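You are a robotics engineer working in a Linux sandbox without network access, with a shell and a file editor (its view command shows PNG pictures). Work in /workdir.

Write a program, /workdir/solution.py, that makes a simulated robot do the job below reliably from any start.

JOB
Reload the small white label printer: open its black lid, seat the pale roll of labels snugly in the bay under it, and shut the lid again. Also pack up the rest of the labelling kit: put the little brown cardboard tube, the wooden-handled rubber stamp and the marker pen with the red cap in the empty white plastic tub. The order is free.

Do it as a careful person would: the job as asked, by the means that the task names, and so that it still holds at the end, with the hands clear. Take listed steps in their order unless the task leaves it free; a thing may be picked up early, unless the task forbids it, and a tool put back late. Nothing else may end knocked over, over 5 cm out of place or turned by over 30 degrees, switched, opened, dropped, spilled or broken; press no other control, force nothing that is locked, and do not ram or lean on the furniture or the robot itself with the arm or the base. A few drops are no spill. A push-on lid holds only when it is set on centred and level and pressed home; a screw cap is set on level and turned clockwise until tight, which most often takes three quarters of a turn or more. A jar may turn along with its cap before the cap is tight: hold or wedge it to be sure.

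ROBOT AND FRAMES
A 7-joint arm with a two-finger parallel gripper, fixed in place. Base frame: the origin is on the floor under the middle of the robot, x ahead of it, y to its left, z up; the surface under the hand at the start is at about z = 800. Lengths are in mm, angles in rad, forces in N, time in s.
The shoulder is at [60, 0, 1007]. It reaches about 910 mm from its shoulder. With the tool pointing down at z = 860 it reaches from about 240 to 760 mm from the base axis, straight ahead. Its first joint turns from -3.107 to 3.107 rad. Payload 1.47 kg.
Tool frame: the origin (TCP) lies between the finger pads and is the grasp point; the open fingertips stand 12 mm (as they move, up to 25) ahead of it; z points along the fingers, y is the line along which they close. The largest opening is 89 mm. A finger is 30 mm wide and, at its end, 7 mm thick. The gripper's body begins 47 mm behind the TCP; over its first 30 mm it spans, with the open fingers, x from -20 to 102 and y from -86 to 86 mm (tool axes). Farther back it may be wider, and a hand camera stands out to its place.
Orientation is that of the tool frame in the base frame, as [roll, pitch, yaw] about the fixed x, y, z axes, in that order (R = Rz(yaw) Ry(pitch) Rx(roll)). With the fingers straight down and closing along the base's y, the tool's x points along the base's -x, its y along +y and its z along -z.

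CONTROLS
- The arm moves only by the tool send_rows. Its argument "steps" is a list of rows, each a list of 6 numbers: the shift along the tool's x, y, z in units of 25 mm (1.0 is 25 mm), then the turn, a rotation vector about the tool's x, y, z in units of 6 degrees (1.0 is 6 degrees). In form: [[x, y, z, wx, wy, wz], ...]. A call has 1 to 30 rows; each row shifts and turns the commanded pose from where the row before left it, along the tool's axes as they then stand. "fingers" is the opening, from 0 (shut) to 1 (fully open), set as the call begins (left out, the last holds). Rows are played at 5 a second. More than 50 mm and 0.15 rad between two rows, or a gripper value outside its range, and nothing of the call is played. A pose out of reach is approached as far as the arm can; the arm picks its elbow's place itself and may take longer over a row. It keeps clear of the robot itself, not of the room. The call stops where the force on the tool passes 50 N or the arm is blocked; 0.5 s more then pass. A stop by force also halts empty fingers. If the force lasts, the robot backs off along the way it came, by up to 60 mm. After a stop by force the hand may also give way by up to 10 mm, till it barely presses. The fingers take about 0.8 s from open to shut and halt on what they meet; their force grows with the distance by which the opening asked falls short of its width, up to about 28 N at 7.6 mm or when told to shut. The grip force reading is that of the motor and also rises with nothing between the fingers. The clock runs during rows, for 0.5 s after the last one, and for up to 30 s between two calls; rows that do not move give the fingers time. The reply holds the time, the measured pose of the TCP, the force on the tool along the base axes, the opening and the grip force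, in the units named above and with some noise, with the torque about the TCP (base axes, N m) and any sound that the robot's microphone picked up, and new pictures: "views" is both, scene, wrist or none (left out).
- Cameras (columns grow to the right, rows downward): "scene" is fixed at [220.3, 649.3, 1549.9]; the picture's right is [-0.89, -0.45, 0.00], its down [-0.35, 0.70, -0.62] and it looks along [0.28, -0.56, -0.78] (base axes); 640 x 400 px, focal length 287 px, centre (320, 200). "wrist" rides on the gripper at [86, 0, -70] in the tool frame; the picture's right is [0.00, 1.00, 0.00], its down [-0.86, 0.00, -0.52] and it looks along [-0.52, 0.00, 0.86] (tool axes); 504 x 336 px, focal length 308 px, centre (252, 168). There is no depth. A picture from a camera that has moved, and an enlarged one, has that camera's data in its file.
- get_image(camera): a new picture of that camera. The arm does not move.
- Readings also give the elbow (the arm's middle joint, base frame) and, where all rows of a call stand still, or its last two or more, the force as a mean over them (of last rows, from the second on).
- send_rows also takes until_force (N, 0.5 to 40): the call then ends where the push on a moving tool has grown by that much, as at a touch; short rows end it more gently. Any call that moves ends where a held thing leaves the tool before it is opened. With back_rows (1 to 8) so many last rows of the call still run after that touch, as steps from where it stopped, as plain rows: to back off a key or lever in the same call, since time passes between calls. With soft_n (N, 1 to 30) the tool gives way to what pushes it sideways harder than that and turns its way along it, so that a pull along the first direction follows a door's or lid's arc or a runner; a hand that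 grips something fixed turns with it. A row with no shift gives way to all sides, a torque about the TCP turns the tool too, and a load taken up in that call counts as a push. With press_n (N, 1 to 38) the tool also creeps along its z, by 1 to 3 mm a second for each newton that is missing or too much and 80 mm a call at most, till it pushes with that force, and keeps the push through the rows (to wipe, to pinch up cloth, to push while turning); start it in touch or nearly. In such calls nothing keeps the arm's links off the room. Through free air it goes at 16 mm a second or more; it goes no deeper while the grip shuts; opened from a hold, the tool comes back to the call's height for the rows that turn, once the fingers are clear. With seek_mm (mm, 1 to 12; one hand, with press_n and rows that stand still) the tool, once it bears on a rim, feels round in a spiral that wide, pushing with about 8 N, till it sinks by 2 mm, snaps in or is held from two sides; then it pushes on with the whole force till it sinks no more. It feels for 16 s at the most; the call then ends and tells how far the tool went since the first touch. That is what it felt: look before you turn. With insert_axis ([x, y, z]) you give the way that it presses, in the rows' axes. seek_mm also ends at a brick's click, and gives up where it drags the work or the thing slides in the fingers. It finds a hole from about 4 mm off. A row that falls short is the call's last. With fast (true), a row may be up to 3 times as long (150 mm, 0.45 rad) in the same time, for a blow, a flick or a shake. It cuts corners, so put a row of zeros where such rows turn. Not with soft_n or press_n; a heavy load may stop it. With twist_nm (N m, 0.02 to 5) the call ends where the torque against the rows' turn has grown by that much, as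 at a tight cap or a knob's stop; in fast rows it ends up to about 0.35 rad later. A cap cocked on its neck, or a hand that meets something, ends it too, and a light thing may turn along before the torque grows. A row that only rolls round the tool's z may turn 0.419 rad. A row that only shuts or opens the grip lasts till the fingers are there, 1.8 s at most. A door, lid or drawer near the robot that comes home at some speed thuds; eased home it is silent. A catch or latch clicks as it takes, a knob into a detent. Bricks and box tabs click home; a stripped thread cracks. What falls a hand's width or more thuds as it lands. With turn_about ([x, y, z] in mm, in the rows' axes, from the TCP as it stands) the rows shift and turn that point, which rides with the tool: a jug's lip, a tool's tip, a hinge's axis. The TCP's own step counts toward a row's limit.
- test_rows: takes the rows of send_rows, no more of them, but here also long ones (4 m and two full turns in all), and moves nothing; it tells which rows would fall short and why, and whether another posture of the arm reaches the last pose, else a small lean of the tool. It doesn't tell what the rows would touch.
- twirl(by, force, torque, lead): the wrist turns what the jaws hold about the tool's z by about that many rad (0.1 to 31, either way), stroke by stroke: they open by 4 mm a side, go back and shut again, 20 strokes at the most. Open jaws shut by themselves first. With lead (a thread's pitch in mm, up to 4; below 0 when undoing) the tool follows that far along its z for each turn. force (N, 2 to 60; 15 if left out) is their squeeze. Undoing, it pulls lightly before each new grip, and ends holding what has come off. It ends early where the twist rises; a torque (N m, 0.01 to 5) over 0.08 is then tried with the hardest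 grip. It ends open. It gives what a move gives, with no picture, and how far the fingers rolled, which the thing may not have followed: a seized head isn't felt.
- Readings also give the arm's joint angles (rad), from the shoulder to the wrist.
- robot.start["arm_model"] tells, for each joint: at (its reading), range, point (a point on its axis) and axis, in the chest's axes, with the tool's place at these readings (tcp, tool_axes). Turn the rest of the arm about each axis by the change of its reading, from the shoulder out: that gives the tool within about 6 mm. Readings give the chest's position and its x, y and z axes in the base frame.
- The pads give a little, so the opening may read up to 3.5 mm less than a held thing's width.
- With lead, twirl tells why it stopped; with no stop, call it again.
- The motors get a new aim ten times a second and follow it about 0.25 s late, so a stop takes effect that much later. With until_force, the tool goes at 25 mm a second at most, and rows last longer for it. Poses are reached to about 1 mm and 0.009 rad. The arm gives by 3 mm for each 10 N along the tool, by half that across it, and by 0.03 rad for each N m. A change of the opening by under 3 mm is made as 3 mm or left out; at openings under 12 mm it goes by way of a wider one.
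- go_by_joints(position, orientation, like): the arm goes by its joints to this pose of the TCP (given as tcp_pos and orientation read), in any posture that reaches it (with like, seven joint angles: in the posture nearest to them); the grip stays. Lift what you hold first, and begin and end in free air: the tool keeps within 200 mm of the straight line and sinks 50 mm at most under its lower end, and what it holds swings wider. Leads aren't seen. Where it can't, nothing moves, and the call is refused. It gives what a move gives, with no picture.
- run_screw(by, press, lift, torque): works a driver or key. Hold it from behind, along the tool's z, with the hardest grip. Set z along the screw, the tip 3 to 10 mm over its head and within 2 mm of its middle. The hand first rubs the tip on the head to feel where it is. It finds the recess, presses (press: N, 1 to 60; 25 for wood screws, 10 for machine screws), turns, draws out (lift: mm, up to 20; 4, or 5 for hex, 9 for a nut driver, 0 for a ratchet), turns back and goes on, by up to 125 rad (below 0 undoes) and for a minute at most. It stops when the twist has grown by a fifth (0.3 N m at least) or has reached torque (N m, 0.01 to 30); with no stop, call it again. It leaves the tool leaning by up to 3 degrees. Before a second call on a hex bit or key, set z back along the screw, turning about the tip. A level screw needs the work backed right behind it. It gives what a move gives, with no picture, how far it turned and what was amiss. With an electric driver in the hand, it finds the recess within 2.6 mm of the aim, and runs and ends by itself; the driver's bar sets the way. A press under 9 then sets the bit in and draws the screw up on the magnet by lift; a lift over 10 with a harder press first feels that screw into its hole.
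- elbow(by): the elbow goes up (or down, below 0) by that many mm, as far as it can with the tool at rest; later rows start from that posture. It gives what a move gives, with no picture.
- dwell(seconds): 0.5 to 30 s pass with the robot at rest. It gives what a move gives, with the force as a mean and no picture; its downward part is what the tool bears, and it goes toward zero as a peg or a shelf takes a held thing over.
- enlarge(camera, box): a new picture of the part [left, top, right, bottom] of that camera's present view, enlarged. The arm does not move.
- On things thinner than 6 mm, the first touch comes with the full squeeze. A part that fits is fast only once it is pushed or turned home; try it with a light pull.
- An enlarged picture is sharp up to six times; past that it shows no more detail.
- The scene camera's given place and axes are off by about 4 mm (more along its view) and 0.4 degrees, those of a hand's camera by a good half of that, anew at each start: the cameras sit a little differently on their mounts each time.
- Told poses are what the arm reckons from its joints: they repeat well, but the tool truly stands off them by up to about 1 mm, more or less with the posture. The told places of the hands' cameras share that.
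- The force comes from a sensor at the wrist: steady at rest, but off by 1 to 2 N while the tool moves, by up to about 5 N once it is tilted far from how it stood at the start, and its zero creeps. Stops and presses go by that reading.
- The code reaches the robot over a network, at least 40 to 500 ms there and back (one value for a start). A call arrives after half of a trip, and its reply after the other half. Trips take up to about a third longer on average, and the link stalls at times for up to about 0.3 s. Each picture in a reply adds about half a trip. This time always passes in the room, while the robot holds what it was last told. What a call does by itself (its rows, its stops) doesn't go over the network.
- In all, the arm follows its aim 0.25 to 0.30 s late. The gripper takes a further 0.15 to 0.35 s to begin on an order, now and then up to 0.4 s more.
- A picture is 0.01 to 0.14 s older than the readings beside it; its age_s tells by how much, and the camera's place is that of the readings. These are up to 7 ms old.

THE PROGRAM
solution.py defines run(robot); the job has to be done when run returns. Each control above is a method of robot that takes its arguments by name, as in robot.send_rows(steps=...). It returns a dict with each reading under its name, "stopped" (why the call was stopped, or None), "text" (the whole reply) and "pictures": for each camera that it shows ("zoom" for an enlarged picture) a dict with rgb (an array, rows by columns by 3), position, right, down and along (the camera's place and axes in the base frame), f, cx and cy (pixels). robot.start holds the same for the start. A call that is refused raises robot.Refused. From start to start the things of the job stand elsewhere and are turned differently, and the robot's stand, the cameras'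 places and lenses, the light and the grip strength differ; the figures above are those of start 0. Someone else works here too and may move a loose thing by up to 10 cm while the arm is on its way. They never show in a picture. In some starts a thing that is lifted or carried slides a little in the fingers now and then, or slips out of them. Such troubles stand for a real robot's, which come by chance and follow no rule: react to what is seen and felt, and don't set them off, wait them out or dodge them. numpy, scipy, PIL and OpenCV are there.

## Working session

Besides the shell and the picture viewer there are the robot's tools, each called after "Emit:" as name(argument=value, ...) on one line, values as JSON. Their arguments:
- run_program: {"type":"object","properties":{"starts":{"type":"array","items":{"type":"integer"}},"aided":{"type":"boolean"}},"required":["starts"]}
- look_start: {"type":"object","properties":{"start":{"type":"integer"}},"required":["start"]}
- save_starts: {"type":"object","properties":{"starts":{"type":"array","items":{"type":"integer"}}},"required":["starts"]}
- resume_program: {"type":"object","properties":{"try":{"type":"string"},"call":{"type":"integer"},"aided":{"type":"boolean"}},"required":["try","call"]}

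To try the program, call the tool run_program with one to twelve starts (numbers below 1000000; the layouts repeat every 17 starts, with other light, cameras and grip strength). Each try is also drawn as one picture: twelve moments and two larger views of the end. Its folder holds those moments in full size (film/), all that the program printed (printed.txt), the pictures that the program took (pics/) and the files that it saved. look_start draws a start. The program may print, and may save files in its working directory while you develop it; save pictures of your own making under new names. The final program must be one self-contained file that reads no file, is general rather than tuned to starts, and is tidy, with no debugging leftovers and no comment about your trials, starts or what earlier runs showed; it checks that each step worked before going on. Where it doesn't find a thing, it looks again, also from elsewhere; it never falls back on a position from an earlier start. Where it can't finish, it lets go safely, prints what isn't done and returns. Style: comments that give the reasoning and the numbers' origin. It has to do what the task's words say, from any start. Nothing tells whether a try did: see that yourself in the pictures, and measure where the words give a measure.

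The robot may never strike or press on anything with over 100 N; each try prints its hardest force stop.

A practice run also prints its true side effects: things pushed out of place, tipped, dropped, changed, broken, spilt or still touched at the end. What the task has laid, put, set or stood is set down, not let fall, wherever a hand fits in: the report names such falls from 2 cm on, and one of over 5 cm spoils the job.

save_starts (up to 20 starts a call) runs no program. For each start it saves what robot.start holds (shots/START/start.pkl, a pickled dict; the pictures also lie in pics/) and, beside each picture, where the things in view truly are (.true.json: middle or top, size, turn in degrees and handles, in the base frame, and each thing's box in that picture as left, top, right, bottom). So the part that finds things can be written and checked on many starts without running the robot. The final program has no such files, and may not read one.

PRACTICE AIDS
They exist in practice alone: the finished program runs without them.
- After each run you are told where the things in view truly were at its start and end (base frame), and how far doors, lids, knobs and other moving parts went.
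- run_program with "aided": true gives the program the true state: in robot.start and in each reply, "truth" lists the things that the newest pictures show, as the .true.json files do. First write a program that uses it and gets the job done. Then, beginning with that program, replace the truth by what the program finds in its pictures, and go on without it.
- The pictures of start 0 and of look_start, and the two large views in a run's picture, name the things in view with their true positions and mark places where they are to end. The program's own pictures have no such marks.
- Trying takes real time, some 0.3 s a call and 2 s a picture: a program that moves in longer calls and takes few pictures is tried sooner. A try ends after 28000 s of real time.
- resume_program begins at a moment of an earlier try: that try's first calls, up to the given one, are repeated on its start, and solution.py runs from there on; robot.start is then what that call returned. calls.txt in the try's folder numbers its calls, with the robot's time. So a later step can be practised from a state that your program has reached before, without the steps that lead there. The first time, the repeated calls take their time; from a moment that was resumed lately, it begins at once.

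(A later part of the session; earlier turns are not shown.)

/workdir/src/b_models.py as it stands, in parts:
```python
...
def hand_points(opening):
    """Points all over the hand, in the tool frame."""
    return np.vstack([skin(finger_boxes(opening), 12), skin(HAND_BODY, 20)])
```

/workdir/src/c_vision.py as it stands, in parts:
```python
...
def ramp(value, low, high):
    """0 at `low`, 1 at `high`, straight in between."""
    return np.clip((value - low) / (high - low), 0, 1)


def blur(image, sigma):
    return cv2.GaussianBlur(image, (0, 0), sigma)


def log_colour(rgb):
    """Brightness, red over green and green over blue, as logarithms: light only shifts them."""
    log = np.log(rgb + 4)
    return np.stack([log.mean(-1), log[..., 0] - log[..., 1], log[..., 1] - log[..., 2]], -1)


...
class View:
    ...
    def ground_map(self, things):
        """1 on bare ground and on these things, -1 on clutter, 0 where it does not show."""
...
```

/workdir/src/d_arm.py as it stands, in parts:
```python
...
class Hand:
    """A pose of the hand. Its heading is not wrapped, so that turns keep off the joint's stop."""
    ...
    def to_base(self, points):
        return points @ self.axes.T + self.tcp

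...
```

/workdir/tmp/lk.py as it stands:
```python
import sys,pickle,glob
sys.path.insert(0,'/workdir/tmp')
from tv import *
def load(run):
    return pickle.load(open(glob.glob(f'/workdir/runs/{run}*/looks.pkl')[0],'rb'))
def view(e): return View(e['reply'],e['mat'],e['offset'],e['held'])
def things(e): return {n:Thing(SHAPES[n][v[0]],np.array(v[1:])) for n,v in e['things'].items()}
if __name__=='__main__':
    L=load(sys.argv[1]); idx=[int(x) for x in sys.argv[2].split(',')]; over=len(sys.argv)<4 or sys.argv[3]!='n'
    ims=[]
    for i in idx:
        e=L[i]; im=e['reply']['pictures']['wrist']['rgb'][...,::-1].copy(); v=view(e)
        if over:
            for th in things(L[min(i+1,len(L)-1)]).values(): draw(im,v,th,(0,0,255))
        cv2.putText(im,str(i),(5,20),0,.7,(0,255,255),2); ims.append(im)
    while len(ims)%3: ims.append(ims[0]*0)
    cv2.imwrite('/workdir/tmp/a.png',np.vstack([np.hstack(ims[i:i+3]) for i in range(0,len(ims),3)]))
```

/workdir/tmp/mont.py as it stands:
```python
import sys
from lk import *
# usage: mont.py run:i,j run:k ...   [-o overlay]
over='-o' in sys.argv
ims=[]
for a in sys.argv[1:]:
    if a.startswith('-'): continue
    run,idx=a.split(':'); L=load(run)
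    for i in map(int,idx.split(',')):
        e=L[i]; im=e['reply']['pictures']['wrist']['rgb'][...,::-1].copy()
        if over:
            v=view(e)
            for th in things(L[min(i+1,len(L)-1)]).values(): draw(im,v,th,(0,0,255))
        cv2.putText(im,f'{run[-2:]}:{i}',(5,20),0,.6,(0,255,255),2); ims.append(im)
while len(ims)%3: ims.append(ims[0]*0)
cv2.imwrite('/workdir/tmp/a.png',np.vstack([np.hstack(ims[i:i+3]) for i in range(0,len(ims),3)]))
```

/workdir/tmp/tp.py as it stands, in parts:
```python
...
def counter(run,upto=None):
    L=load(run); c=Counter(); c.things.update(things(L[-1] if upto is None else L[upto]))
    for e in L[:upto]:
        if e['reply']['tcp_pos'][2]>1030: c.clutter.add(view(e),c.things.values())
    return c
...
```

```bash
cd /workdir; for s in 19 21 23; do echo == $s; cat runs/018_start$s/printed.txt | head -40; grep -E "LOOK|FIT tub " runs/018_start$s/log.txt | grep -B1 "FIT tub" | grep -v "^--" | paste -sd' ' | sed 's/LOOK/\nLOOK/g' | sed 's/mat \[[^]]*\]//' | cut -c1-150 | head -24; done
```

```text
== 19
pen touch 3.2
tube touch -0.6
178 s: the tub is nowhere to be seen
236 s: the tub is nowhere to be seen
rim 0.0 middle 0.16
rim 0.99 middle 0.3
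roll touch 0.3
rim 0.98 middle 0.99
roll top True 1.0
rim 0.98 middle 0.99
lid top True 2.4
rim 0.0 middle 0.15
396 s: the tub is nowhere to be seen
457 s: the tub is nowhere to be seen
513 s: the tub is nowhere to be seen
571 s: the tub is nowhere to be seen
rim 0.0 middle 0.15
Not done: the pen is not in the tub; the tube is not in the tub; the stamp is not in the tub

LOOK 5      FIT tub [0] 0.88 seen 1.00 [ 723.6 -134.2  800.     1.5] err -1.4 -1.2 1.9 
LOOK 8      FIT tub [0] 0.75 seen 1.00 [ 723.6 -131.6  800.     1.5] err -1.4 1.4 1.2 
LOOK 12  in hand [ 6.3  1.8 19.3]    FIT tub [0] 0.80 seen 0.51 [ 723.6 -131.7  800.     1.4] err -1.4 1.3 -0.1 
LOOK 13  in hand [ 6.2  1.3 19.2]    FIT tub [0] 0.60 seen 0.44 [ 723.8 -136.2  800.     1.5] err -1.2 -3.2 0.2 
LOOK 14      FIT tub [0] 0.65 seen 1.00 [ 723.4 -131.8  800.     1.5] err -1.6 0.2 1.2 
LOOK 18  in hand [ 2.6  0.4 27.5]    FIT tub [0] 0.52 seen 0.64 [ 723.6 -134.2  800.     1.4] err -1.4 -2.2 0.0 
LOOK 19  in hand [ 2.2 -0.4 27.4]    FIT tub [0] 0.44 seen 0.61 [ 720.6 -132.7  800.     1.4] err -4.4 -0.7 -0.8 
LOOK 20      FIT tub [0] 0.10 seen 1.00 [ 718.7 -140.5  800.     1.4] err 30.7 -6.5 7.4    FIT tub [0] 0.30 seen 1.00 [ 687.8 -134.4  800.     1.3] er
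LOOK 21      FIT tub [0] 0.26 seen 0.96 [ 715.5 -116.2  800.     2.8] err 27.5 17.8 89.2 
LOOK 22      FIT tub [0] 0.25 seen 0.96 [ 715.9 -116.1  800.     2.8] err 27.9 17.9 89.4 
LOOK 23      FIT tub [0] 0.28 seen 0.96 [ 714.9 -118.5  800.     2.8] err 26.9 15.5 -89.8 
LOOK 24      FIT tub [0] 0.20 seen 0.73 [ 735.2 -124.5  800.     2.7] err 47.2 9.5 83.7 
LOOK 26      FIT tub [0] 0.17 seen 0.43 [754.4 -97.9 800.    2.4] err 66.4 36.1 63.2 
LOOK 27      FIT tub [0] 0.37 seen 0.51 [603.2 531.4 800.    1.4] err -84.8 665.4 10.3 
LOOK 28      FIT tub [0] 0.40 seen 0.47 [642.8 502.2 800.    3. ] err -45.2 636.2 -78.6 
LOOK 29      FIT tub [0] 0.45 seen 0.22 [735.3 200.  800.    3. ] err 47.3 334.0 -82.1 
LOOK 31      FIT tub [0] 0.28 seen 1.00 [635.6 546.1 800.    3. ] err -52.4 680.1 -78.2 
LOOK 32      FIT tub [0] 0.38 seen 0.49 [548.4 551.5 800.    1.1] err -139.6 685.5 -11.4 
LOOK 33      FIT tub [0] 0.36 seen 0.64 [578.2 538.3 800.   -0.1] err -109.8 672.3 -78.2 
LOOK 34      FIT tub [0] 0.31 seen 1.00 [590.6 546.3 800.   -0.1] err -97.4 680.3 -78.3 
LOOK 35      FIT tub [0] 0.26 seen 0.96 [ 715.8 -116.2  800.     2.8] err 27.8 17.8 89.3 
LOOK 36      FIT tub [0] 0.25 seen 0.96 [ 714.7 -118.9  800.     2.8] err 26.7 15.1 -89.8 
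LOOK 37      FIT tub [0] 0.26 seen 0.96 [ 715.  -118.9  800.     2.8] err 27.0 15.1 -89.8 
== 21
pen touch 1.5
tube touch -3.6
stamp touch -0.1
236 s: the tub is nowhere to be seen
rim 0.0 middle 0.25
rim 0.99 middle 0.0
roll touch 0.1
rim 0.99 middle 0.97
roll top True 1.4
rim 0.99 middle 0.97
lid top True 2.4
rim 0.0 middle 0.16
401 s: the tub is nowhere to be seen
446 s: a move ended early: the arm fell short
489 s: a move ended early: the arm fell short
533 s: a move ended early: the arm fell short
578 s: a move ended early: the arm fell short
622 s: a move ended early: the arm fell short
680 s: the tub is nowhere to be seen
721 s: a move ended early: the arm fell short
767 s: a move ended early: the arm fell short
813 s: a move ended early: the arm fell short
857 s: a move ended early: the arm fell short
903 s: a move ended early: the arm fell short
944 s: a move ended early: the arm fell short
990 s: a move ended early: the arm fell short
1032 s: a move ended early: the arm fell short
1081 s: a move ended early: the arm fell short
1127 s: a move ended early: the arm fell short
1171 s: a move ended early: the arm fell short
1216 s: a move ended early: the arm fell short
1260 s: a move ended early: the arm fell short
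1305 s: a move ended early: the arm fell short
1349 s: a move ended early: the arm fell short
1397 s: a move ended early: the arm fell short
rim 0.0 middle 0.17
Not done: the pen is not in the tub; the tube is not in the tub; the stamp is not in the tub

LOOK 5      FIT tub [0] 0.90 seen 0.91 [791.   22.2 800.    1.6] err 4.0 1.2 -0.7 
LOOK 8      FIT tub [0] 0.77 seen 1.00 [786.8  20.5 800.    1.6] err -0.2 -0.5 -0.3 
LOOK 12  in hand [ 1.9  1.  25.4]    FIT tub [0] 0.88 seen 0.50 [787.1  21.1 800.    1.6] err 0.1 0.1 -0.6 
LOOK 13  in hand [ 2.1  1.1 24.4]    FIT tub [0] 0.75 seen 0.46 [787.3  20.8 800.    1.6] err 0.3 -0.2 -0.0 
LOOK 14      FIT tub [0] 0.60 seen 1.00 [787.3  20.3 800.    1.6] err 0.3 -0.7 -0.9 
LOOK 18  in hand [-0.4  0.5 25. ]    FIT tub [0] 0.39 seen 0.33 [786.9  26.2 800.    1.6] err -0.1 5.2 -1.2 
LOOK 20      FIT tub [0] 0.51 seen 1.00 [787.8  22.1 800.    1.6] err 0.8 1.1 -1.3 
LOOK 24  in hand [ 8.9  0.5 31.5]    FIT tub [0] 0.89 seen 0.34 [785.8  19.  800.    1.6] err -1.2 -2.0 0.1 
LOOK 25  in hand [ 8.8 -0.3 31.8]    FIT tub [0] 0.49 seen 0.36 [787.2  17.3 800.    1.6] err 0.2 -3.7 -1.1 
LOOK 26      FIT tub [0] 0.30 seen 1.00 [789.1  21.8 800.    1.6] err 2.1 0.8 -0.3 
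LOOK 27      FIT tub [0] 0.25 seen 0.87 [813.2  47.6 800.   -0. ] err 26.2 26.6 87.8 
LOOK 28      FIT tub [0] 0.27 seen 0.87 [812.2  48.8 800.    0. ] err 25.2 27.8 89.9 
LOOK 29      FIT tub [0] 0.18 seen 0.87 [785.7  78.6 800.    1.6] err -1.3 57.6 -1.0 
LOOK 30      FIT tub [0] 0.49 seen 0.52 [809.2  20.3 800.    1.6] err 22.2 -0.7 -1.3 
LOOK 31      FIT tub [0] 0.11 seen 0.26 [798.2  34.7 800.    1.3] err 11.2 13.7 -13.9 
LOOK 32      FIT tub [0] 0.49 seen 0.46 [763.5  19.4 800.    1.6] err -23.5 -1.6 -1.2 
LOOK 33      FIT tub [0] 0.37 seen 0.39 [134.7  29.2 800.    0. ] err -652.3 8.2 89.6 
LOOK 36      FIT tub [0] 0.25 seen 0.93 [578.9 666.4 800.   -0. ] err -208.1 645.4 87.4 
LOOK 38      FIT tub [0] 0.38 seen 0.56 [425.1 636.6 800.    0. ] err -361.9 615.6 89.4 
LOOK 39      FIT tub [0] 0.42 seen 0.69 [561.3 654.6 800.    0. ] err -225.7 633.6 -89.3 
LOOK 41      FIT tub [0] 0.32 seen 0.96 [581.2 669.3 800.    0. ] err -205.8 648.3 89.0 
LOOK 54      FIT tub [0] 0.25 seen 0.87 [813.1  47.3 800.   -0. ] err 26.1 26.3 87.6 
LOOK 56      FIT tub [0] 0.24 seen 0.88 [812.   48.4 800.    0. ] err 25.0 27.4 89.8 
== 23
pen touch -0.4
tube touch -2.6
stamp touch 0.3
236 s: the tub is nowhere to be seen
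rim 0.01 middle 0.22
rim 0.99 middle 0.12
290 s: the roll slipped out
rim 0.99 middle 0.07
roll touch -0.3
rim 0.99 middle 0.99
roll top True 0.4
rim 0.97 middle 0.99
lid top True 2.2
rim 0.01 middle 0.27
416 s: the tub is nowhere to be seen
469 s: the tub is nowhere to be seen
522 s: the tub is nowhere to be seen
578 s: the tub is nowhere to be seen
rim 0.0 middle 0.22
Not done: the pen is not in the tub; the tube is not in the tub; the stamp is not in the tub

LOOK 5      FIT tub [0] 0.90 seen 1.00 [722.9  80.6 800.    1.7] err -4.1 2.6 0.2 
LOOK 8      FIT tub [0] 0.83 seen 1.00 [725.4  79.2 800.    1.7] err -1.6 1.2 0.4 
LOOK 12  in hand [ 1.7  1.3 24.7]    FIT tub [0] 0.71 seen 0.73 [726.3  79.9 800.    1.7] err -0.7 1.9 -0.7 
LOOK 13  in hand [ 1.6  1.1 24.8]    FIT tub [0] 0.56 seen 0.62 [726.4  79.1 800.    1.7] err -0.6 1.1 -0.7 
LOOK 14      FIT tub [0] 0.67 seen 1.00 [725.   79.5 800.    1.7] err -2.0 1.5 0.1 
LOOK 18  in hand [-0.5 -0.4 23.8]    FIT tub [0] 0.72 seen 0.41 [725.9  77.7 800.    1.7] err -1.1 -0.3 1.5 
LOOK 19  in hand [-0.3 -0.2 23.7]    FIT tub [0] 0.78 seen 0.36 [728.   75.3 800.    1.7] err 1.0 -2.7 -0.1 
LOOK 20      FIT tub [0] 0.56 seen 1.00 [725.2  78.2 800.    1.7] err -1.8 0.2 -0.4 
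LOOK 24  in hand [ 9.9 -0.4 30.8]    FIT tub [0] 0.74 seen 0.49 [728.8  77.1 800.    1.7] err 1.8 -0.9 -1.2 
LOOK 25  in hand [ 9.2 -0.9 31.5]    FIT tub [0] 0.57 seen 0.51 [727.7  79.4 800.    1.7] err 0.7 1.4 -0.1 
LOOK 26      FIT tub [0] 0.33 seen 1.00 [724.8  79.3 800.    1.7] err -2.2 1.3 -0.1 
LOOK 27      FIT tub [0] 0.18 seen 0.88 [715.5  53.1 800.    0.1] err -11.5 -24.9 89.7 
LOOK 28      FIT tub [0] 0.16 seen 0.80 [732.   12.6 800.    1.6] err 5.0 -65.4 -2.8 
LOOK 30      FIT tub [0] 0.18 seen 0.84 [731.9  34.4 800.    1.7] err 4.9 -43.6 2.1 
LOOK 31      FIT tub [0] 0.26 seen 0.89 [731.   25.3 800.    1.7] err 4.0 -52.7 1.6 
LOOK 32      FIT tub [0] 0.25 seen 0.49 [760.5 376.5 800.    0.3] err 33.5 298.5 -79.5 
LOOK 33      FIT tub [0] 0.44 seen 0.36 [745.   48.1 800.    0.4] err 18.0 -29.9 -72.6 
LOOK 34      FIT tub [0] 0.14 seen 0.78 [ 518.9 -337.1  800.     1.7] err -208.1 -415.1 -0.2 
LOOK 35      FIT tub [0] 0.29 seen 0.63 [505.4 706.  800.    1.7] err -221.6 628.0 -1.4 
LOOK 38      FIT tub [0] 0.57 seen 0.47 [436.9 665.1 800.    0.1] err -290.1 587.1 -89.9 
LOOK 39      FIT tub [0] 0.34 seen 1.00 [456.2 684.1 800.    0.1] err -270.8 606.1 -89.3 
LOOK 40      FIT tub [0] 0.27 seen 0.81 [478.5 693.5 800.    0.1] err -248.5 615.5 -89.5 
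LOOK 59      FIT tub [0] 0.17 seen 0.88 [723.9  54.2 800.    0.1] err -3.1 -23.8 86.1 
```

View /workdir/runs/018_start19/film.png

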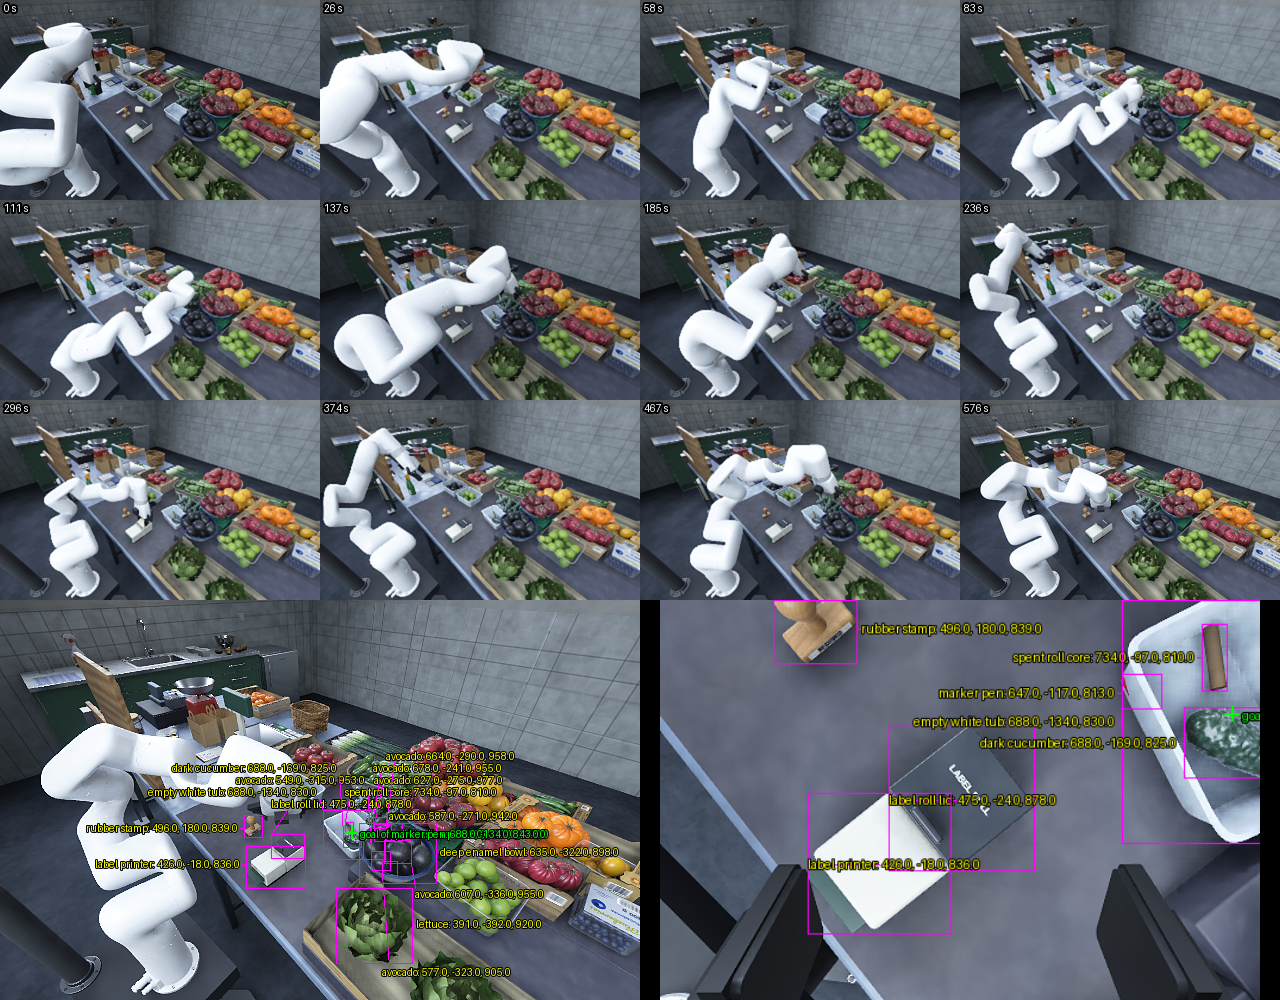

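```bash
cd /workdir/tmp; python mont.py 018_start19:8,12,13,14,18,19,20 018_start21:26 018_start23:26; awk '/LOOK 12 /,/LOOK 21 /' ../runs/018_start19/log.txt | cut -c1-190
```

```text
LOOK 12 mat [ 4.64 -0.04 -0.15] in hand [ 6.3  1.8 19.3]
   FIT tub [0] 0.80 seen 0.51 [ 723.6 -131.7  800.     1.4] err -1.4 1.3 -0.1
t74.1 tcp[ 705.2 -125.8  899.3] h99 l[  2. -12.] F[0.3, 0.1, -0.3] w16.8 g18.1 q[-0.8  1.   1.1  1.3 -1.   1.4 -1.4] 
t75.0 tcp[ 705.1 -125.3  899.1] h99 l[  2. -12.] F[0.2, -0.1, -0.1] w16.8 g17.7 q[-0.8  1.   1.1  1.3 -1.   1.4 -1.4] 
LOOK 13 mat [ 4.74 -0.03 -0.15] in hand [ 6.2  1.3 19.2]
   FIT tub [0] 0.60 seen 0.44 [ 723.8 -136.2  800.     1.5] err -1.2 -3.2 0.2
t78.0 tcp[ 704.4 -129.3  846.1] h99 l[  2. -12.] F[0.3, 0.0, 0.0] w16.8 g18.5 q[-0.8  1.   1.   1.3 -1.1  1.3 -1.4] 
t80.1 tcp[ 704.8 -129.8  836.8] h99 l[  2. -12.] F[-0.1, 0.0, -0.3] w16.8 g18.5 q[-0.8  1.   1.   1.3 -1.1  1.3 -1.4] stopped in row 7: the force on the tool changed by as much a stopped in 
t81.0 tcp[ 704.9 -130.1  838.3] h99 l[  2. -12.] F[0.2, -0.1, -0.9] w16.8 g18.3 q[-0.8  1.   1.   1.3 -1.1  1.3 -1.4] 
t83.0 tcp[ 704.9 -130.1  838.3] h99 l[  2. -12.] F[0.3, 0.0, -0.7] w26.8 g0.1 q[-0.8  1.   1.   1.3 -1.1  1.3 -1.4] 
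t84.4 tcp[ 704.6 -129.7  948.4] h99 l[  2. -12.] F[0.3, 0.5, -0.2] w26.8 g0.1 q[-0.7  0.9  1.1  1.2 -0.9  1.5 -1.5] 
t89.1 tcp[ 686.7 -136.6 1045. ] h-0 l[31. -0.] F[-0.2, -0.1, -0.5] w88.8 g0.0 q[-1.3  0.5  1.3  1.8 -0.6  0.7  0.1] 
t90.0 tcp[ 686.8 -136.5 1044.9] h-0 l[31. -0.] F[-0.6, -0.4, -0.7] w88.8 g0.1 q[-1.3  0.5  1.3  1.8 -0.6  0.7  0.1] 
LOOK 14 mat [ 4.57 -0.03 -0.14] 
   FIT tub [0] 0.65 seen 1.00 [ 723.4 -131.8  800.     1.5] err -1.6 0.2 1.2
   FIT tube [0] 0.94 seen 1.00 [767.7  27.7 800.    0.4] err -0.3 0.7 0.0
   FIT pen [0] 0.89 seen 1.00 [ 704.3 -131.8  804.     1.7] err -1.7 -2.8 -0.7
t92.4 tcp[ 730.2   28.  1047. ] h-0 l[32. -0.] F[-0.3, -0.6, -0.5] w88.8 g0.1 q[-0.8  0.5  1.1  1.6 -0.7  0.8  0.5] 
t93.2 tcp[ 730.1   28.2 1046.9] h-0 l[32. -0.] F[-0.3, -0.3, -0.7] w88.8 g0.0 q[-0.8  0.5  1.1  1.6 -0.7  0.8  0.5] 
LOOK 15 mat [ 4.59 -0.03 -0.15] 
   FIT tube [0] 0.96 seen 1.00 [766.8  26.2 800.    0.4] err -1.2 -0.8 0.0
   FIT pen [0] 0.87 seen 0.64 [ 702.4 -132.   804.     1.7] err -3.6 -3.0 -1.1
t98.3 tcp[757.2  21.4 939.9] h24 l[22. 10.] F[0.0, -0.4, -0.1] w24.4 g0.2 q[-0.8  0.9  1.1  1.5 -0.8  0.9 -0. ] 
t99.2 tcp[757.   21.5 940.2] h24 l[22. 10.] F[-0.2, -0.1, -0.3] w24.4 g0.0 q[-0.8  0.8  1.1  1.5 -0.8  0.9 -0. ] 
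LOOK 16 mat [ 4.57 -0.03 -0.15] 
   FIT tube [0] 0.96 seen 1.00 [767.   26.2 800.    0.4] err -1.0 -0.8 0.3
t100.4 tcp[757.3  22.3 871.7] h24 l[22. 10.] F[-0.2, -0.2, -0.3] w24.4 g0.1 q[-0.7  0.9  1.   1.5 -0.8  0.7  0. ] 
t101.2 tcp[757.   21.9 871.5] h24 l[22. 10.] F[-0.3, 0.0, -0.3] w24.4 g0.1 q[-0.7  0.9  1.   1.5 -0.8  0.7  0. ] 
LOOK 17 mat [ 4.57 -0.04 -0.15] 
   FIT tube [0] 0.96 seen 1.00 [766.8  25.8 800.    0.4] err -1.2 -1.2 0.0
t103.7 tcp[756.4  22.3 830.4] h24 l[22. 10.] F[0.0, -0.4, -0.1] w24.4 g0.1 q[-0.7  1.   0.9  1.5 -0.9  0.7  0. ] 
t106.0 tcp[756.4  22.1 830.3] h24 l[22. 10.] F[0.2, -0.1, -0.5] w12.4 g18.2 q[-0.7  1.   0.9  1.5 -0.9  0.7  0. ] 
t107.0 tcp[756.7  20.4 861.2] h24 l[22. 10.] F[-0.5, -0.1, -0.1] w12.4 g18.3 q[-0.7  0.9  1.   1.5 -0.8  0.7  0. ] 
t110.5 tcp[ 729.8 -105.9  945.1] h54 l[14. 19.] F[-0.4, 0.1, 0.0] w12.4 g17.9 q[-1.   1.   1.2  1.3 -0.6  1.2 -0.9] 
t111.4 tcp[ 729.8 -105.6  945.1] h54 l[14. 19.] F[-0.1, 0.1, 0.0] w12.4 g17.9 q[-1.   1.   1.2  1.3 -0.6  1.2 -0.9] 
LOOK 18 mat [ 4.57 -0.03 -0.15] in hand [ 2.6  0.4 27.5]
   FIT tub [0] 0.52 seen 0.64 [ 723.6 -134.2  800.     1.4] err -1.4 -2.2 0.0
t112.7 tcp[ 729.6 -107.9  899.8] h54 l[14. 19.] F[0.1, 0.1, -0.1] w12.4 g18.2 q[-1.   1.1  1.2  1.3 -0.7  1.1 -0.9] 
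t113.6 tcp[ 729.5 -107.8  900.1] h54 l[14. 19.] F[0.0, 0.1, -0.2] w12.4 g18.7 q[-1.   1.1  1.2  1.3 -0.7  1.1 -0.9] 
LOOK 19 mat [ 4.66 -0.03 -0.14] in hand [ 2.2 -0.4 27.4]
   FIT tub [0] 0.44 seen 0.61 [ 720.6 -132.7  800.     1.4] err -4.4 -0.7 -0.8
t116.6 tcp[ 726.7 -106.7  847.2] h54 l[14. 20.] F[-1.2, -0.2, -0.2] w12.4 g17.9 q[-1.   1.1  1.2  1.4 -0.7  1.  -0.9] 
t119.0 tcp[ 726.3 -107.   834.3] h54 l[14. 20.] F[-1.1, 0.0, 0.4] w12.4 g18.4 q[-1.   1.2  1.2  1.4 -0.7  1.  -0.9] stopped in row 9: the force on the tool changed by as much a stopped in ro
t119.9 tcp[ 726.7 -106.8  834.9] h54 l[14. 20.] F[-1.7, -0.2, -0.4] w12.4 g18.0 q[-1.   1.2  1.2  1.4 -0.7  1.  -0.9] 
t122.0 tcp[ 726.7 -106.7  835.3] h54 l[14. 20.] F[-1.6, 0.4, 0.6] w22.4 g0.1 q[-1.   1.2  1.2  1.4 -0.7  1.  -0.9] 
t123.3 tcp[ 726.8 -106.2  945.4] h54 l[14. 20.] F[-0.2, 0.0, 0.2] w22.4 g0.1 q[-1.   1.   1.2  1.3 -0.6  1.2 -0.9] 
t126.7 tcp[ 682.7 -132.1 1044.8] h-0 l[31. -0.] F[-0.4, -0.2, -0.7] w88.4 g0.0 q[-1.3  0.5  1.3  1.8 -0.6  0.7  0.1] 
t127.6 tcp[ 682.8 -132.  1044.8] h0 l[31. -0.] F[-0.4, -0.2, -0.7] w88.4 g0.2 q[-1.3  0.5  1.3  1.8 -0.6  0.7  0.1] 
LOOK 20 mat [ 4.58 -0.03 -0.15] 
   FIT tub [0] 0.10 seen 1.00 [ 718.7 -140.5  800.     1.4] err 30.7 -6.5 7.4
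   FIT tub [0] 0.30 seen 1.00 [ 687.8 -134.4  800.     1.3] err -0.2 -0.4 0.1
   FIT tube [0] 0.89 seen 0.90 [731.9 -97.2 804.    7.2] err -2.1 -0.2 -0.1
   FIT pen [0] 0.01 seen 0.93 [ 706.5 -130.2  804.     1.6] err 59.5 -13.2 20.9
   FIT pen [0] 0.84 seen 1.00 [ 642.2 -119.4  800.     1.2] err -4.8 -2.4 -0.4
t130.1 tcp[ 682.8 -132.7 1156.4] h0 l[31. -0.] F[-0.5, -0.5, -0.5] w88.4 g0.0 q[-1.3  0.4  1.4  1.5 -0.5  1.   0.1] 
t131.0 tcp[ 682.8 -132.8 1155.9] h0 l[31. -0.] F[-0.4, -0.5, -0.5] w88.4 g0.1 q[-1.3  0.4  1.4  1.5 -0.5  1.   0.1] 
LOOK 21 mat [ 4.6  -0.03 -0.14] 
```

View /workdir/tmp/a.png

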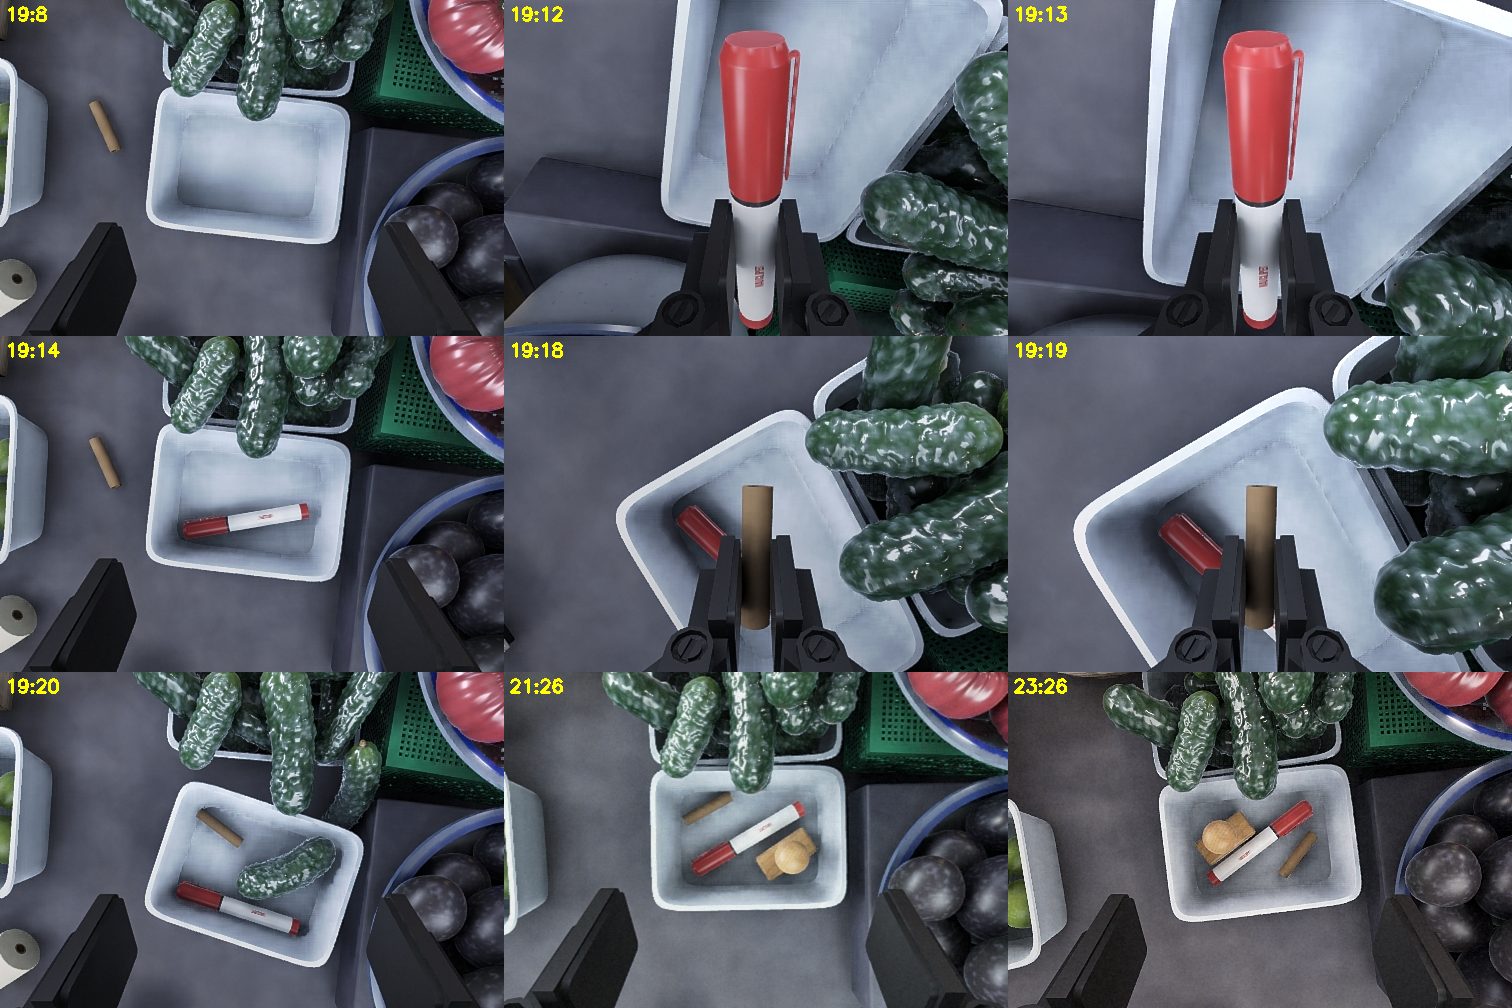

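```bash
cd /workdir/tmp; cat tp.py; cat tv.py | head -40
```

```text
from lk import *
exec(''.join(open('/workdir/src/'+f).read() for f in ('d_arm.py','e_plan.py')))
def counter(run,upto=None):
    L=load(run); c=Counter(); c.things.update(things(L[-1] if upto is None else L[upto]))
    for e in L[:upto]:
        if e['reply']['tcp_pos'][2]>1030: c.clutter.add(view(e),c.things.values())
    return c
if __name__=='__main__':
  ims=[]
  for run in sys.argv[1:] or [f.split('/')[-1] for f in sorted(glob.glob('/workdir/runs/017_*'))]:
    c=counter(run)
    print(run[-2:],'tub',c.things['tub'].pose.round(1))
    K=c.clutter; im=np.clip(np.dstack([K.costs[...,0]*12,K.costs[...,3]*12,K.costs[...,7]*100]),0,255).astype(np.uint8)[::-1,::-1]
    im=cv2.resize(im,None,fx=2,fy=2,interpolation=0)
    def px(p): return np.c_[(K.CELLS[1]-.5-(p[:,1]-K.CORNER[1])/4)*2,(K.CELLS[0]-.5-(p[:,0]-K.CORNER[0])/4)*2].astype(np.int32)
    for n in ('pen','tube','stamp'):
        t0=time.time(); g=c.packing_grip(n); th=c.things[n]; h=g.hand(th.pose)
        pc=c.grip_costs(n,[g])[g]; t1=time.time()
        cost,pose,hp=c.best_place(n,th.shape,g,c.spots_in_tub(n,th.shape))
        pts=hp.to_base(hand_points(g.width+10))[None]
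        print(f'  {n} w{g.width:.0f} x{g.point[0]:.0f} l{np.degrees(g.lean):.0f} h{np.degrees(h.heading):.0f} c{pc:.0f} | {cost:.0f} h{np.degrees(hp.heading):.0f}',np.degrees(hp.lean).round()[:2],f'gap{c.gap(pts,[c.things["tub"]])[0]:.0f} cl{c.clutter.cost(pts)[0]:.0f} {t1-t0:.0f}+{time.time()-t1:.1f}s')
        c.things[n]=Thing(th.shape,pose)
    for th in c.things.values():
        for so in th.solids(): cv2.polylines(im,[cv2.convexHull(px(so))],True,(0,0,255),1)
    ims.append(im)
    c.things['printer'].shape=PRINTER_OPEN
    print('  roll',[(round(float(x),1),g in SEATING_GRIPS) for g,x in c.grip_costs('roll',SEATING_GRIPS+GRIPS[ROLL]).items()][:1])
  while len(ims)%3: ims.append(ims[0]*0)
  cv2.imwrite('/workdir/tmp/a.png',np.vstack([np.hstack(ims[i:i+3]) for i in range(0,len(ims),3)]))
import sys,pickle,glob,time,json
sys.path.insert(0,'/workdir/tmp')
exec(''.join(open('/workdir/src/'+f).read() for f in ('a_head.py','b_models.py','c_vision.py')))
NAME={'printer':'label printer','tub':'empty white tub','roll':'label roll','pen':'marker pen','stamp':'rubber stamp','tube':'spent roll core'}
def true_pose(t,n):
    th=t[NAME[n]]; return np.array([*th['centre'][:2],800,np.radians(th['yaw']+(90 if n=='printer' else 0))])
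def draw(im,v,th,col,s=1):
    for so in th.solids():
        cv2.polylines(im,[cv2.convexHull((((v.project(so)+.5)*s-.5)*8).astype(np.int32))],True,col,1,cv2.LINE_AA,3)
if __name__=='__main__':
    res={n:[] for n in NAME}; fp={n:[] for n in NAME}
    for f in sorted(glob.glob('/workdir/runs/010_*/survey.pkl')):
        out,t=pickle.load(open(f,'rb')); t0=time.time()
        mat=View(out[1]).mat; vs=[View(r,mat) for r in out]
        line=f[-14:-11]
        for n in NAME:
            tp=true_pose(t,n); good=[];bad=[]
            for k,v in enumerate(vs):
                for sh in SHAPES[n]:
                  for th in search(v,sh,lambda p:150<p[0]<950 and -350<p[1]<750):
                    d=th.pose-tp; d[3]=np.degrees(wrap(d[3],sh.period))
                    (good if np.hypot(*d[:2])<12 and abs(d[3])<12 and sh is SHAPES[n][0] else bad).append((trust(th),k,d,SHAPES[n].index(sh) if len(SHAPES[n])>1 and False else [i for i,x in enumerate(SHAPES[n]) if x is sh][0],th))
            g=max(good,key=lambda x:x[0]) if good else None; b=max(bad,key=lambda x:x[0]) if bad else None
            line+=f' | {n} '+(f'{g[0]:.2f} {g[2][0]:.1f},{g[2][1]:.1f},{g[2][3]:.1f}' if g else 'NONE')+(f' x{b[0]:.2f}/{b[3]}@{np.hypot(*b[2][:2]):.0f}' if b else '')
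        print(line,f'{time.time()-t0:.0f}s')
```

```bash
cd /workdir/tmp; cat > gm.py <<'E'
from tp import *
ims=[]
for run,i in [('018_start19',8),('018_start19',14),('018_start21',8),('018_start23',8)]:
    L=load(run); e=L[i]; v=view(e); th=things(L[i+1])
    g=v.ground_map(th.values()); im=e['reply']['pictures']['wrist']['rgb'][...,::-1].copy()
    o=im.copy(); o[g>0.5]=o[g>0.5]*.5+[0,100,0]; o[g<-.5]=o[g<-.5]*.5+[0,0,120]
    ims.append(cv2.resize(o[:250,80:420],None,fx=2,fy=2))
cv2.imwrite('a.png',np.vstack([np.hstack(ims[:2]),np.hstack(ims[2:])]))
c=counter('018_start19',18)
L=load('018_start19')
hand=Hand(np.array([726.3,-107,834.3]),np.radians(54),np.radians([14,20,0]))
pts=hand.to_base(hand_points(22))
cells=np.moveaxis((pts-c.clutter.CORNER)/c.clutter.CELL,-1,0)
k=ndimage.map_coordinates(c.clutter.costs,cells,order=1)
o=np.argsort(-k)[:5]; print(pts[o].round(),k[o].round(1))
m=(pts[:,2]<930); j=np.argsort(-pts[m,0])[:8]; print(pts[m][j].round())
for t in L[8]['truth'].values():
    if 'cucum' in t['name'] or 'tub' in t['name']: print(t)
E
python gm.py; ls ../shots/2/pics; python - <<'E'
import json,glob
for f in glob.glob('/workdir/shots/19/pics/*scene.true.json'):
    d=json.load(open(f)); 
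    for t in (d if isinstance(d,list) else d['things']):
        if 'cucum' in t['name'] or 'tub' in t['name']: print(t)
E
```

```text
[[ 718. -205.  935.]
 [ 682. -199.  920.]
 [ 705. -223.  967.]
 [ 709. -217.  950.]
 [ 701. -229.  984.]] [20.7 17.6 10.   9.4  9. ]
[[ 775.  -72.  928.]
 [ 770. -151.  872.]
 [ 769. -135.  887.]
 [ 768. -154.  882.]
 [ 765. -139.  926.]
 [ 765. -158.  891.]
 [ 765. -142.  904.]
 [ 765.  -86.  920.]]
{'name': 'empty white tub', 'centre': [725.0, -133.0, 830.0], 'size': [177.0, 129.0, 60.0], 'yaw': 83.0, 'tilt': 0, 'foot_top_z': [800.0, 860.0]}
{'name': 'avocado tub', 'centre': [773.0, 383.0, 835.0], 'size': [193.0, 163.0, 70.0], 'yaw': 83.0, 'tilt': 0, 'foot_top_z': [800.0, 870.0]}
{'name': 'lime tub', 'centre': [749.0, 175.0, 835.0], 'size': [183.0, 153.0, 70.0], 'yaw': 86.0, 'tilt': 0, 'foot_top_z': [800.0, 870.0]}
{'name': 'dark cucumber', 'centre': [822.0, -96.0, 885.0], 'size': [87.0, 37.0, 35.0], 'yaw': 143.0, 'tilt': 21, 'foot_top_z': [852.0, 918.0]}
000_scene.json
000_scene.png
000_scene.true.json
000_wrist.json
000_wrist.png
000_wrist.true.json
{'name': 'empty white tub', 'centre': [725.0, -133.0, 830.0], 'size': [177.0, 129.0, 60.0], 'yaw': 83.0, 'tilt': 0, 'foot_top_z': [800.0, 860.0], 'box': [328, 205, 375, 250]}
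```

View /workdir/tmp/a.png

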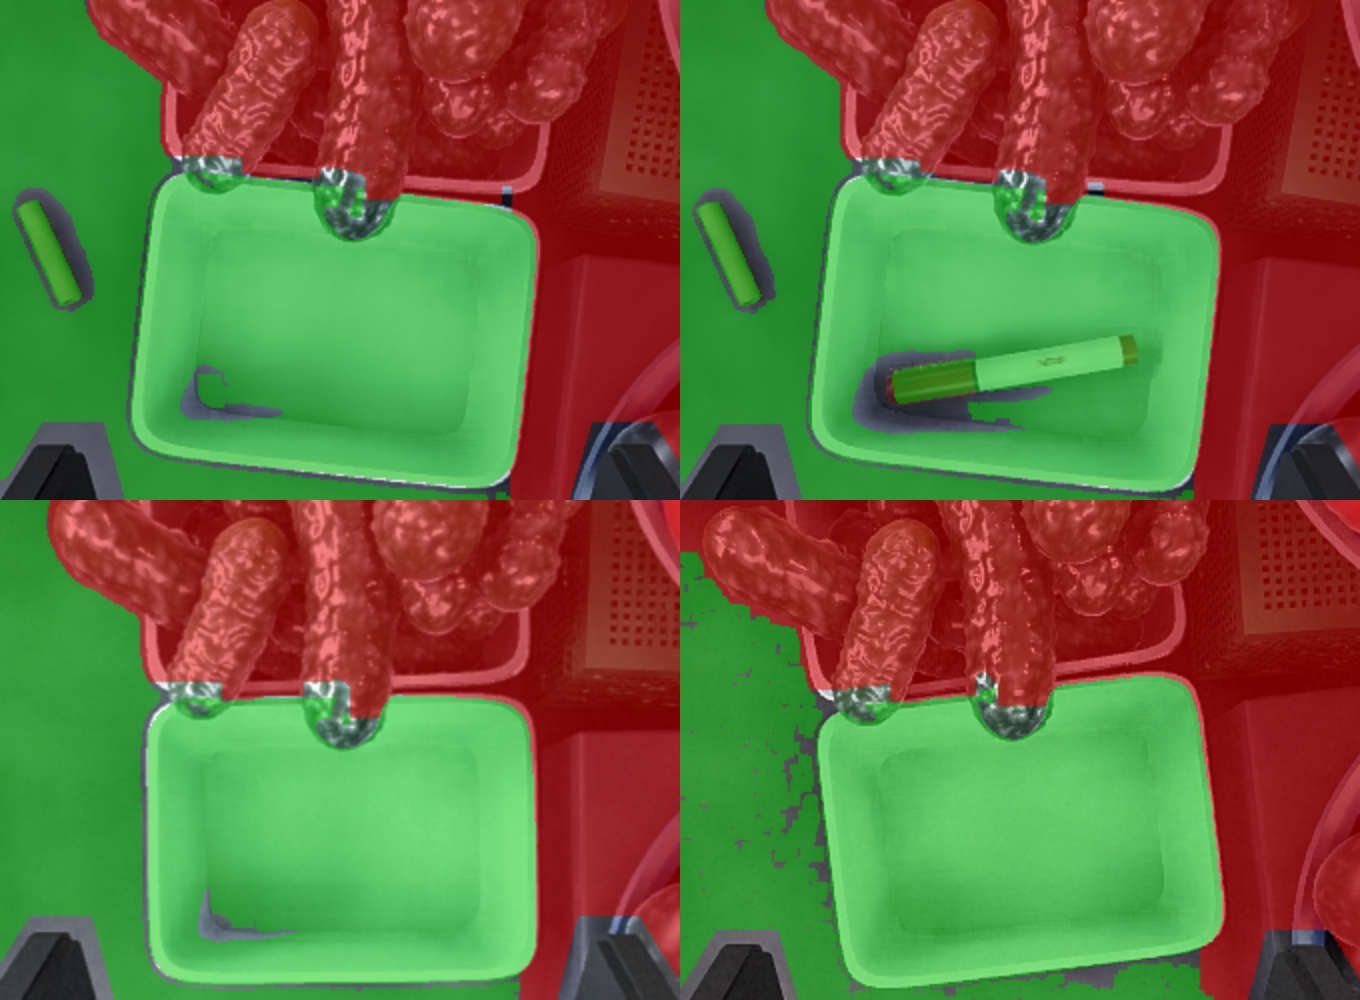

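```bash
cd /workdir/tmp; cat > gm2.py <<'E'
from tp import *
rows=[]
for run,i in [('018_start19',14),('018_start21',26),('018_start23',26),('018_start17',39),('017_start27',8)]:
    L=load(run); e=L[i]; v=view(e)
    rgb=blur(e['reply']['pictures']['wrist']['rgb'].astype(np.float32),.6); col=log_colour(rgb)-v.mat
    light,warm,yellow=np.moveaxis(col,-1,0)
    f=lambda a,lo,hi: cv2.applyColorMap(np.uint8(ramp(a,lo,hi)*255),cv2.COLORMAP_JET)
    row=[e['reply']['pictures']['wrist']['rgb'][...,::-1],f(light,-1,1),f(yellow-warm,-.2,.6),f(warm,-.4,.4),f(v.match['pale'],0,1)]
    rows.append(np.hstack([r[30:260,110:400] for r in row]))
cv2.imwrite('a.png',np.vstack(rows))
E
python gm2.py
```

```text
(no output)
```

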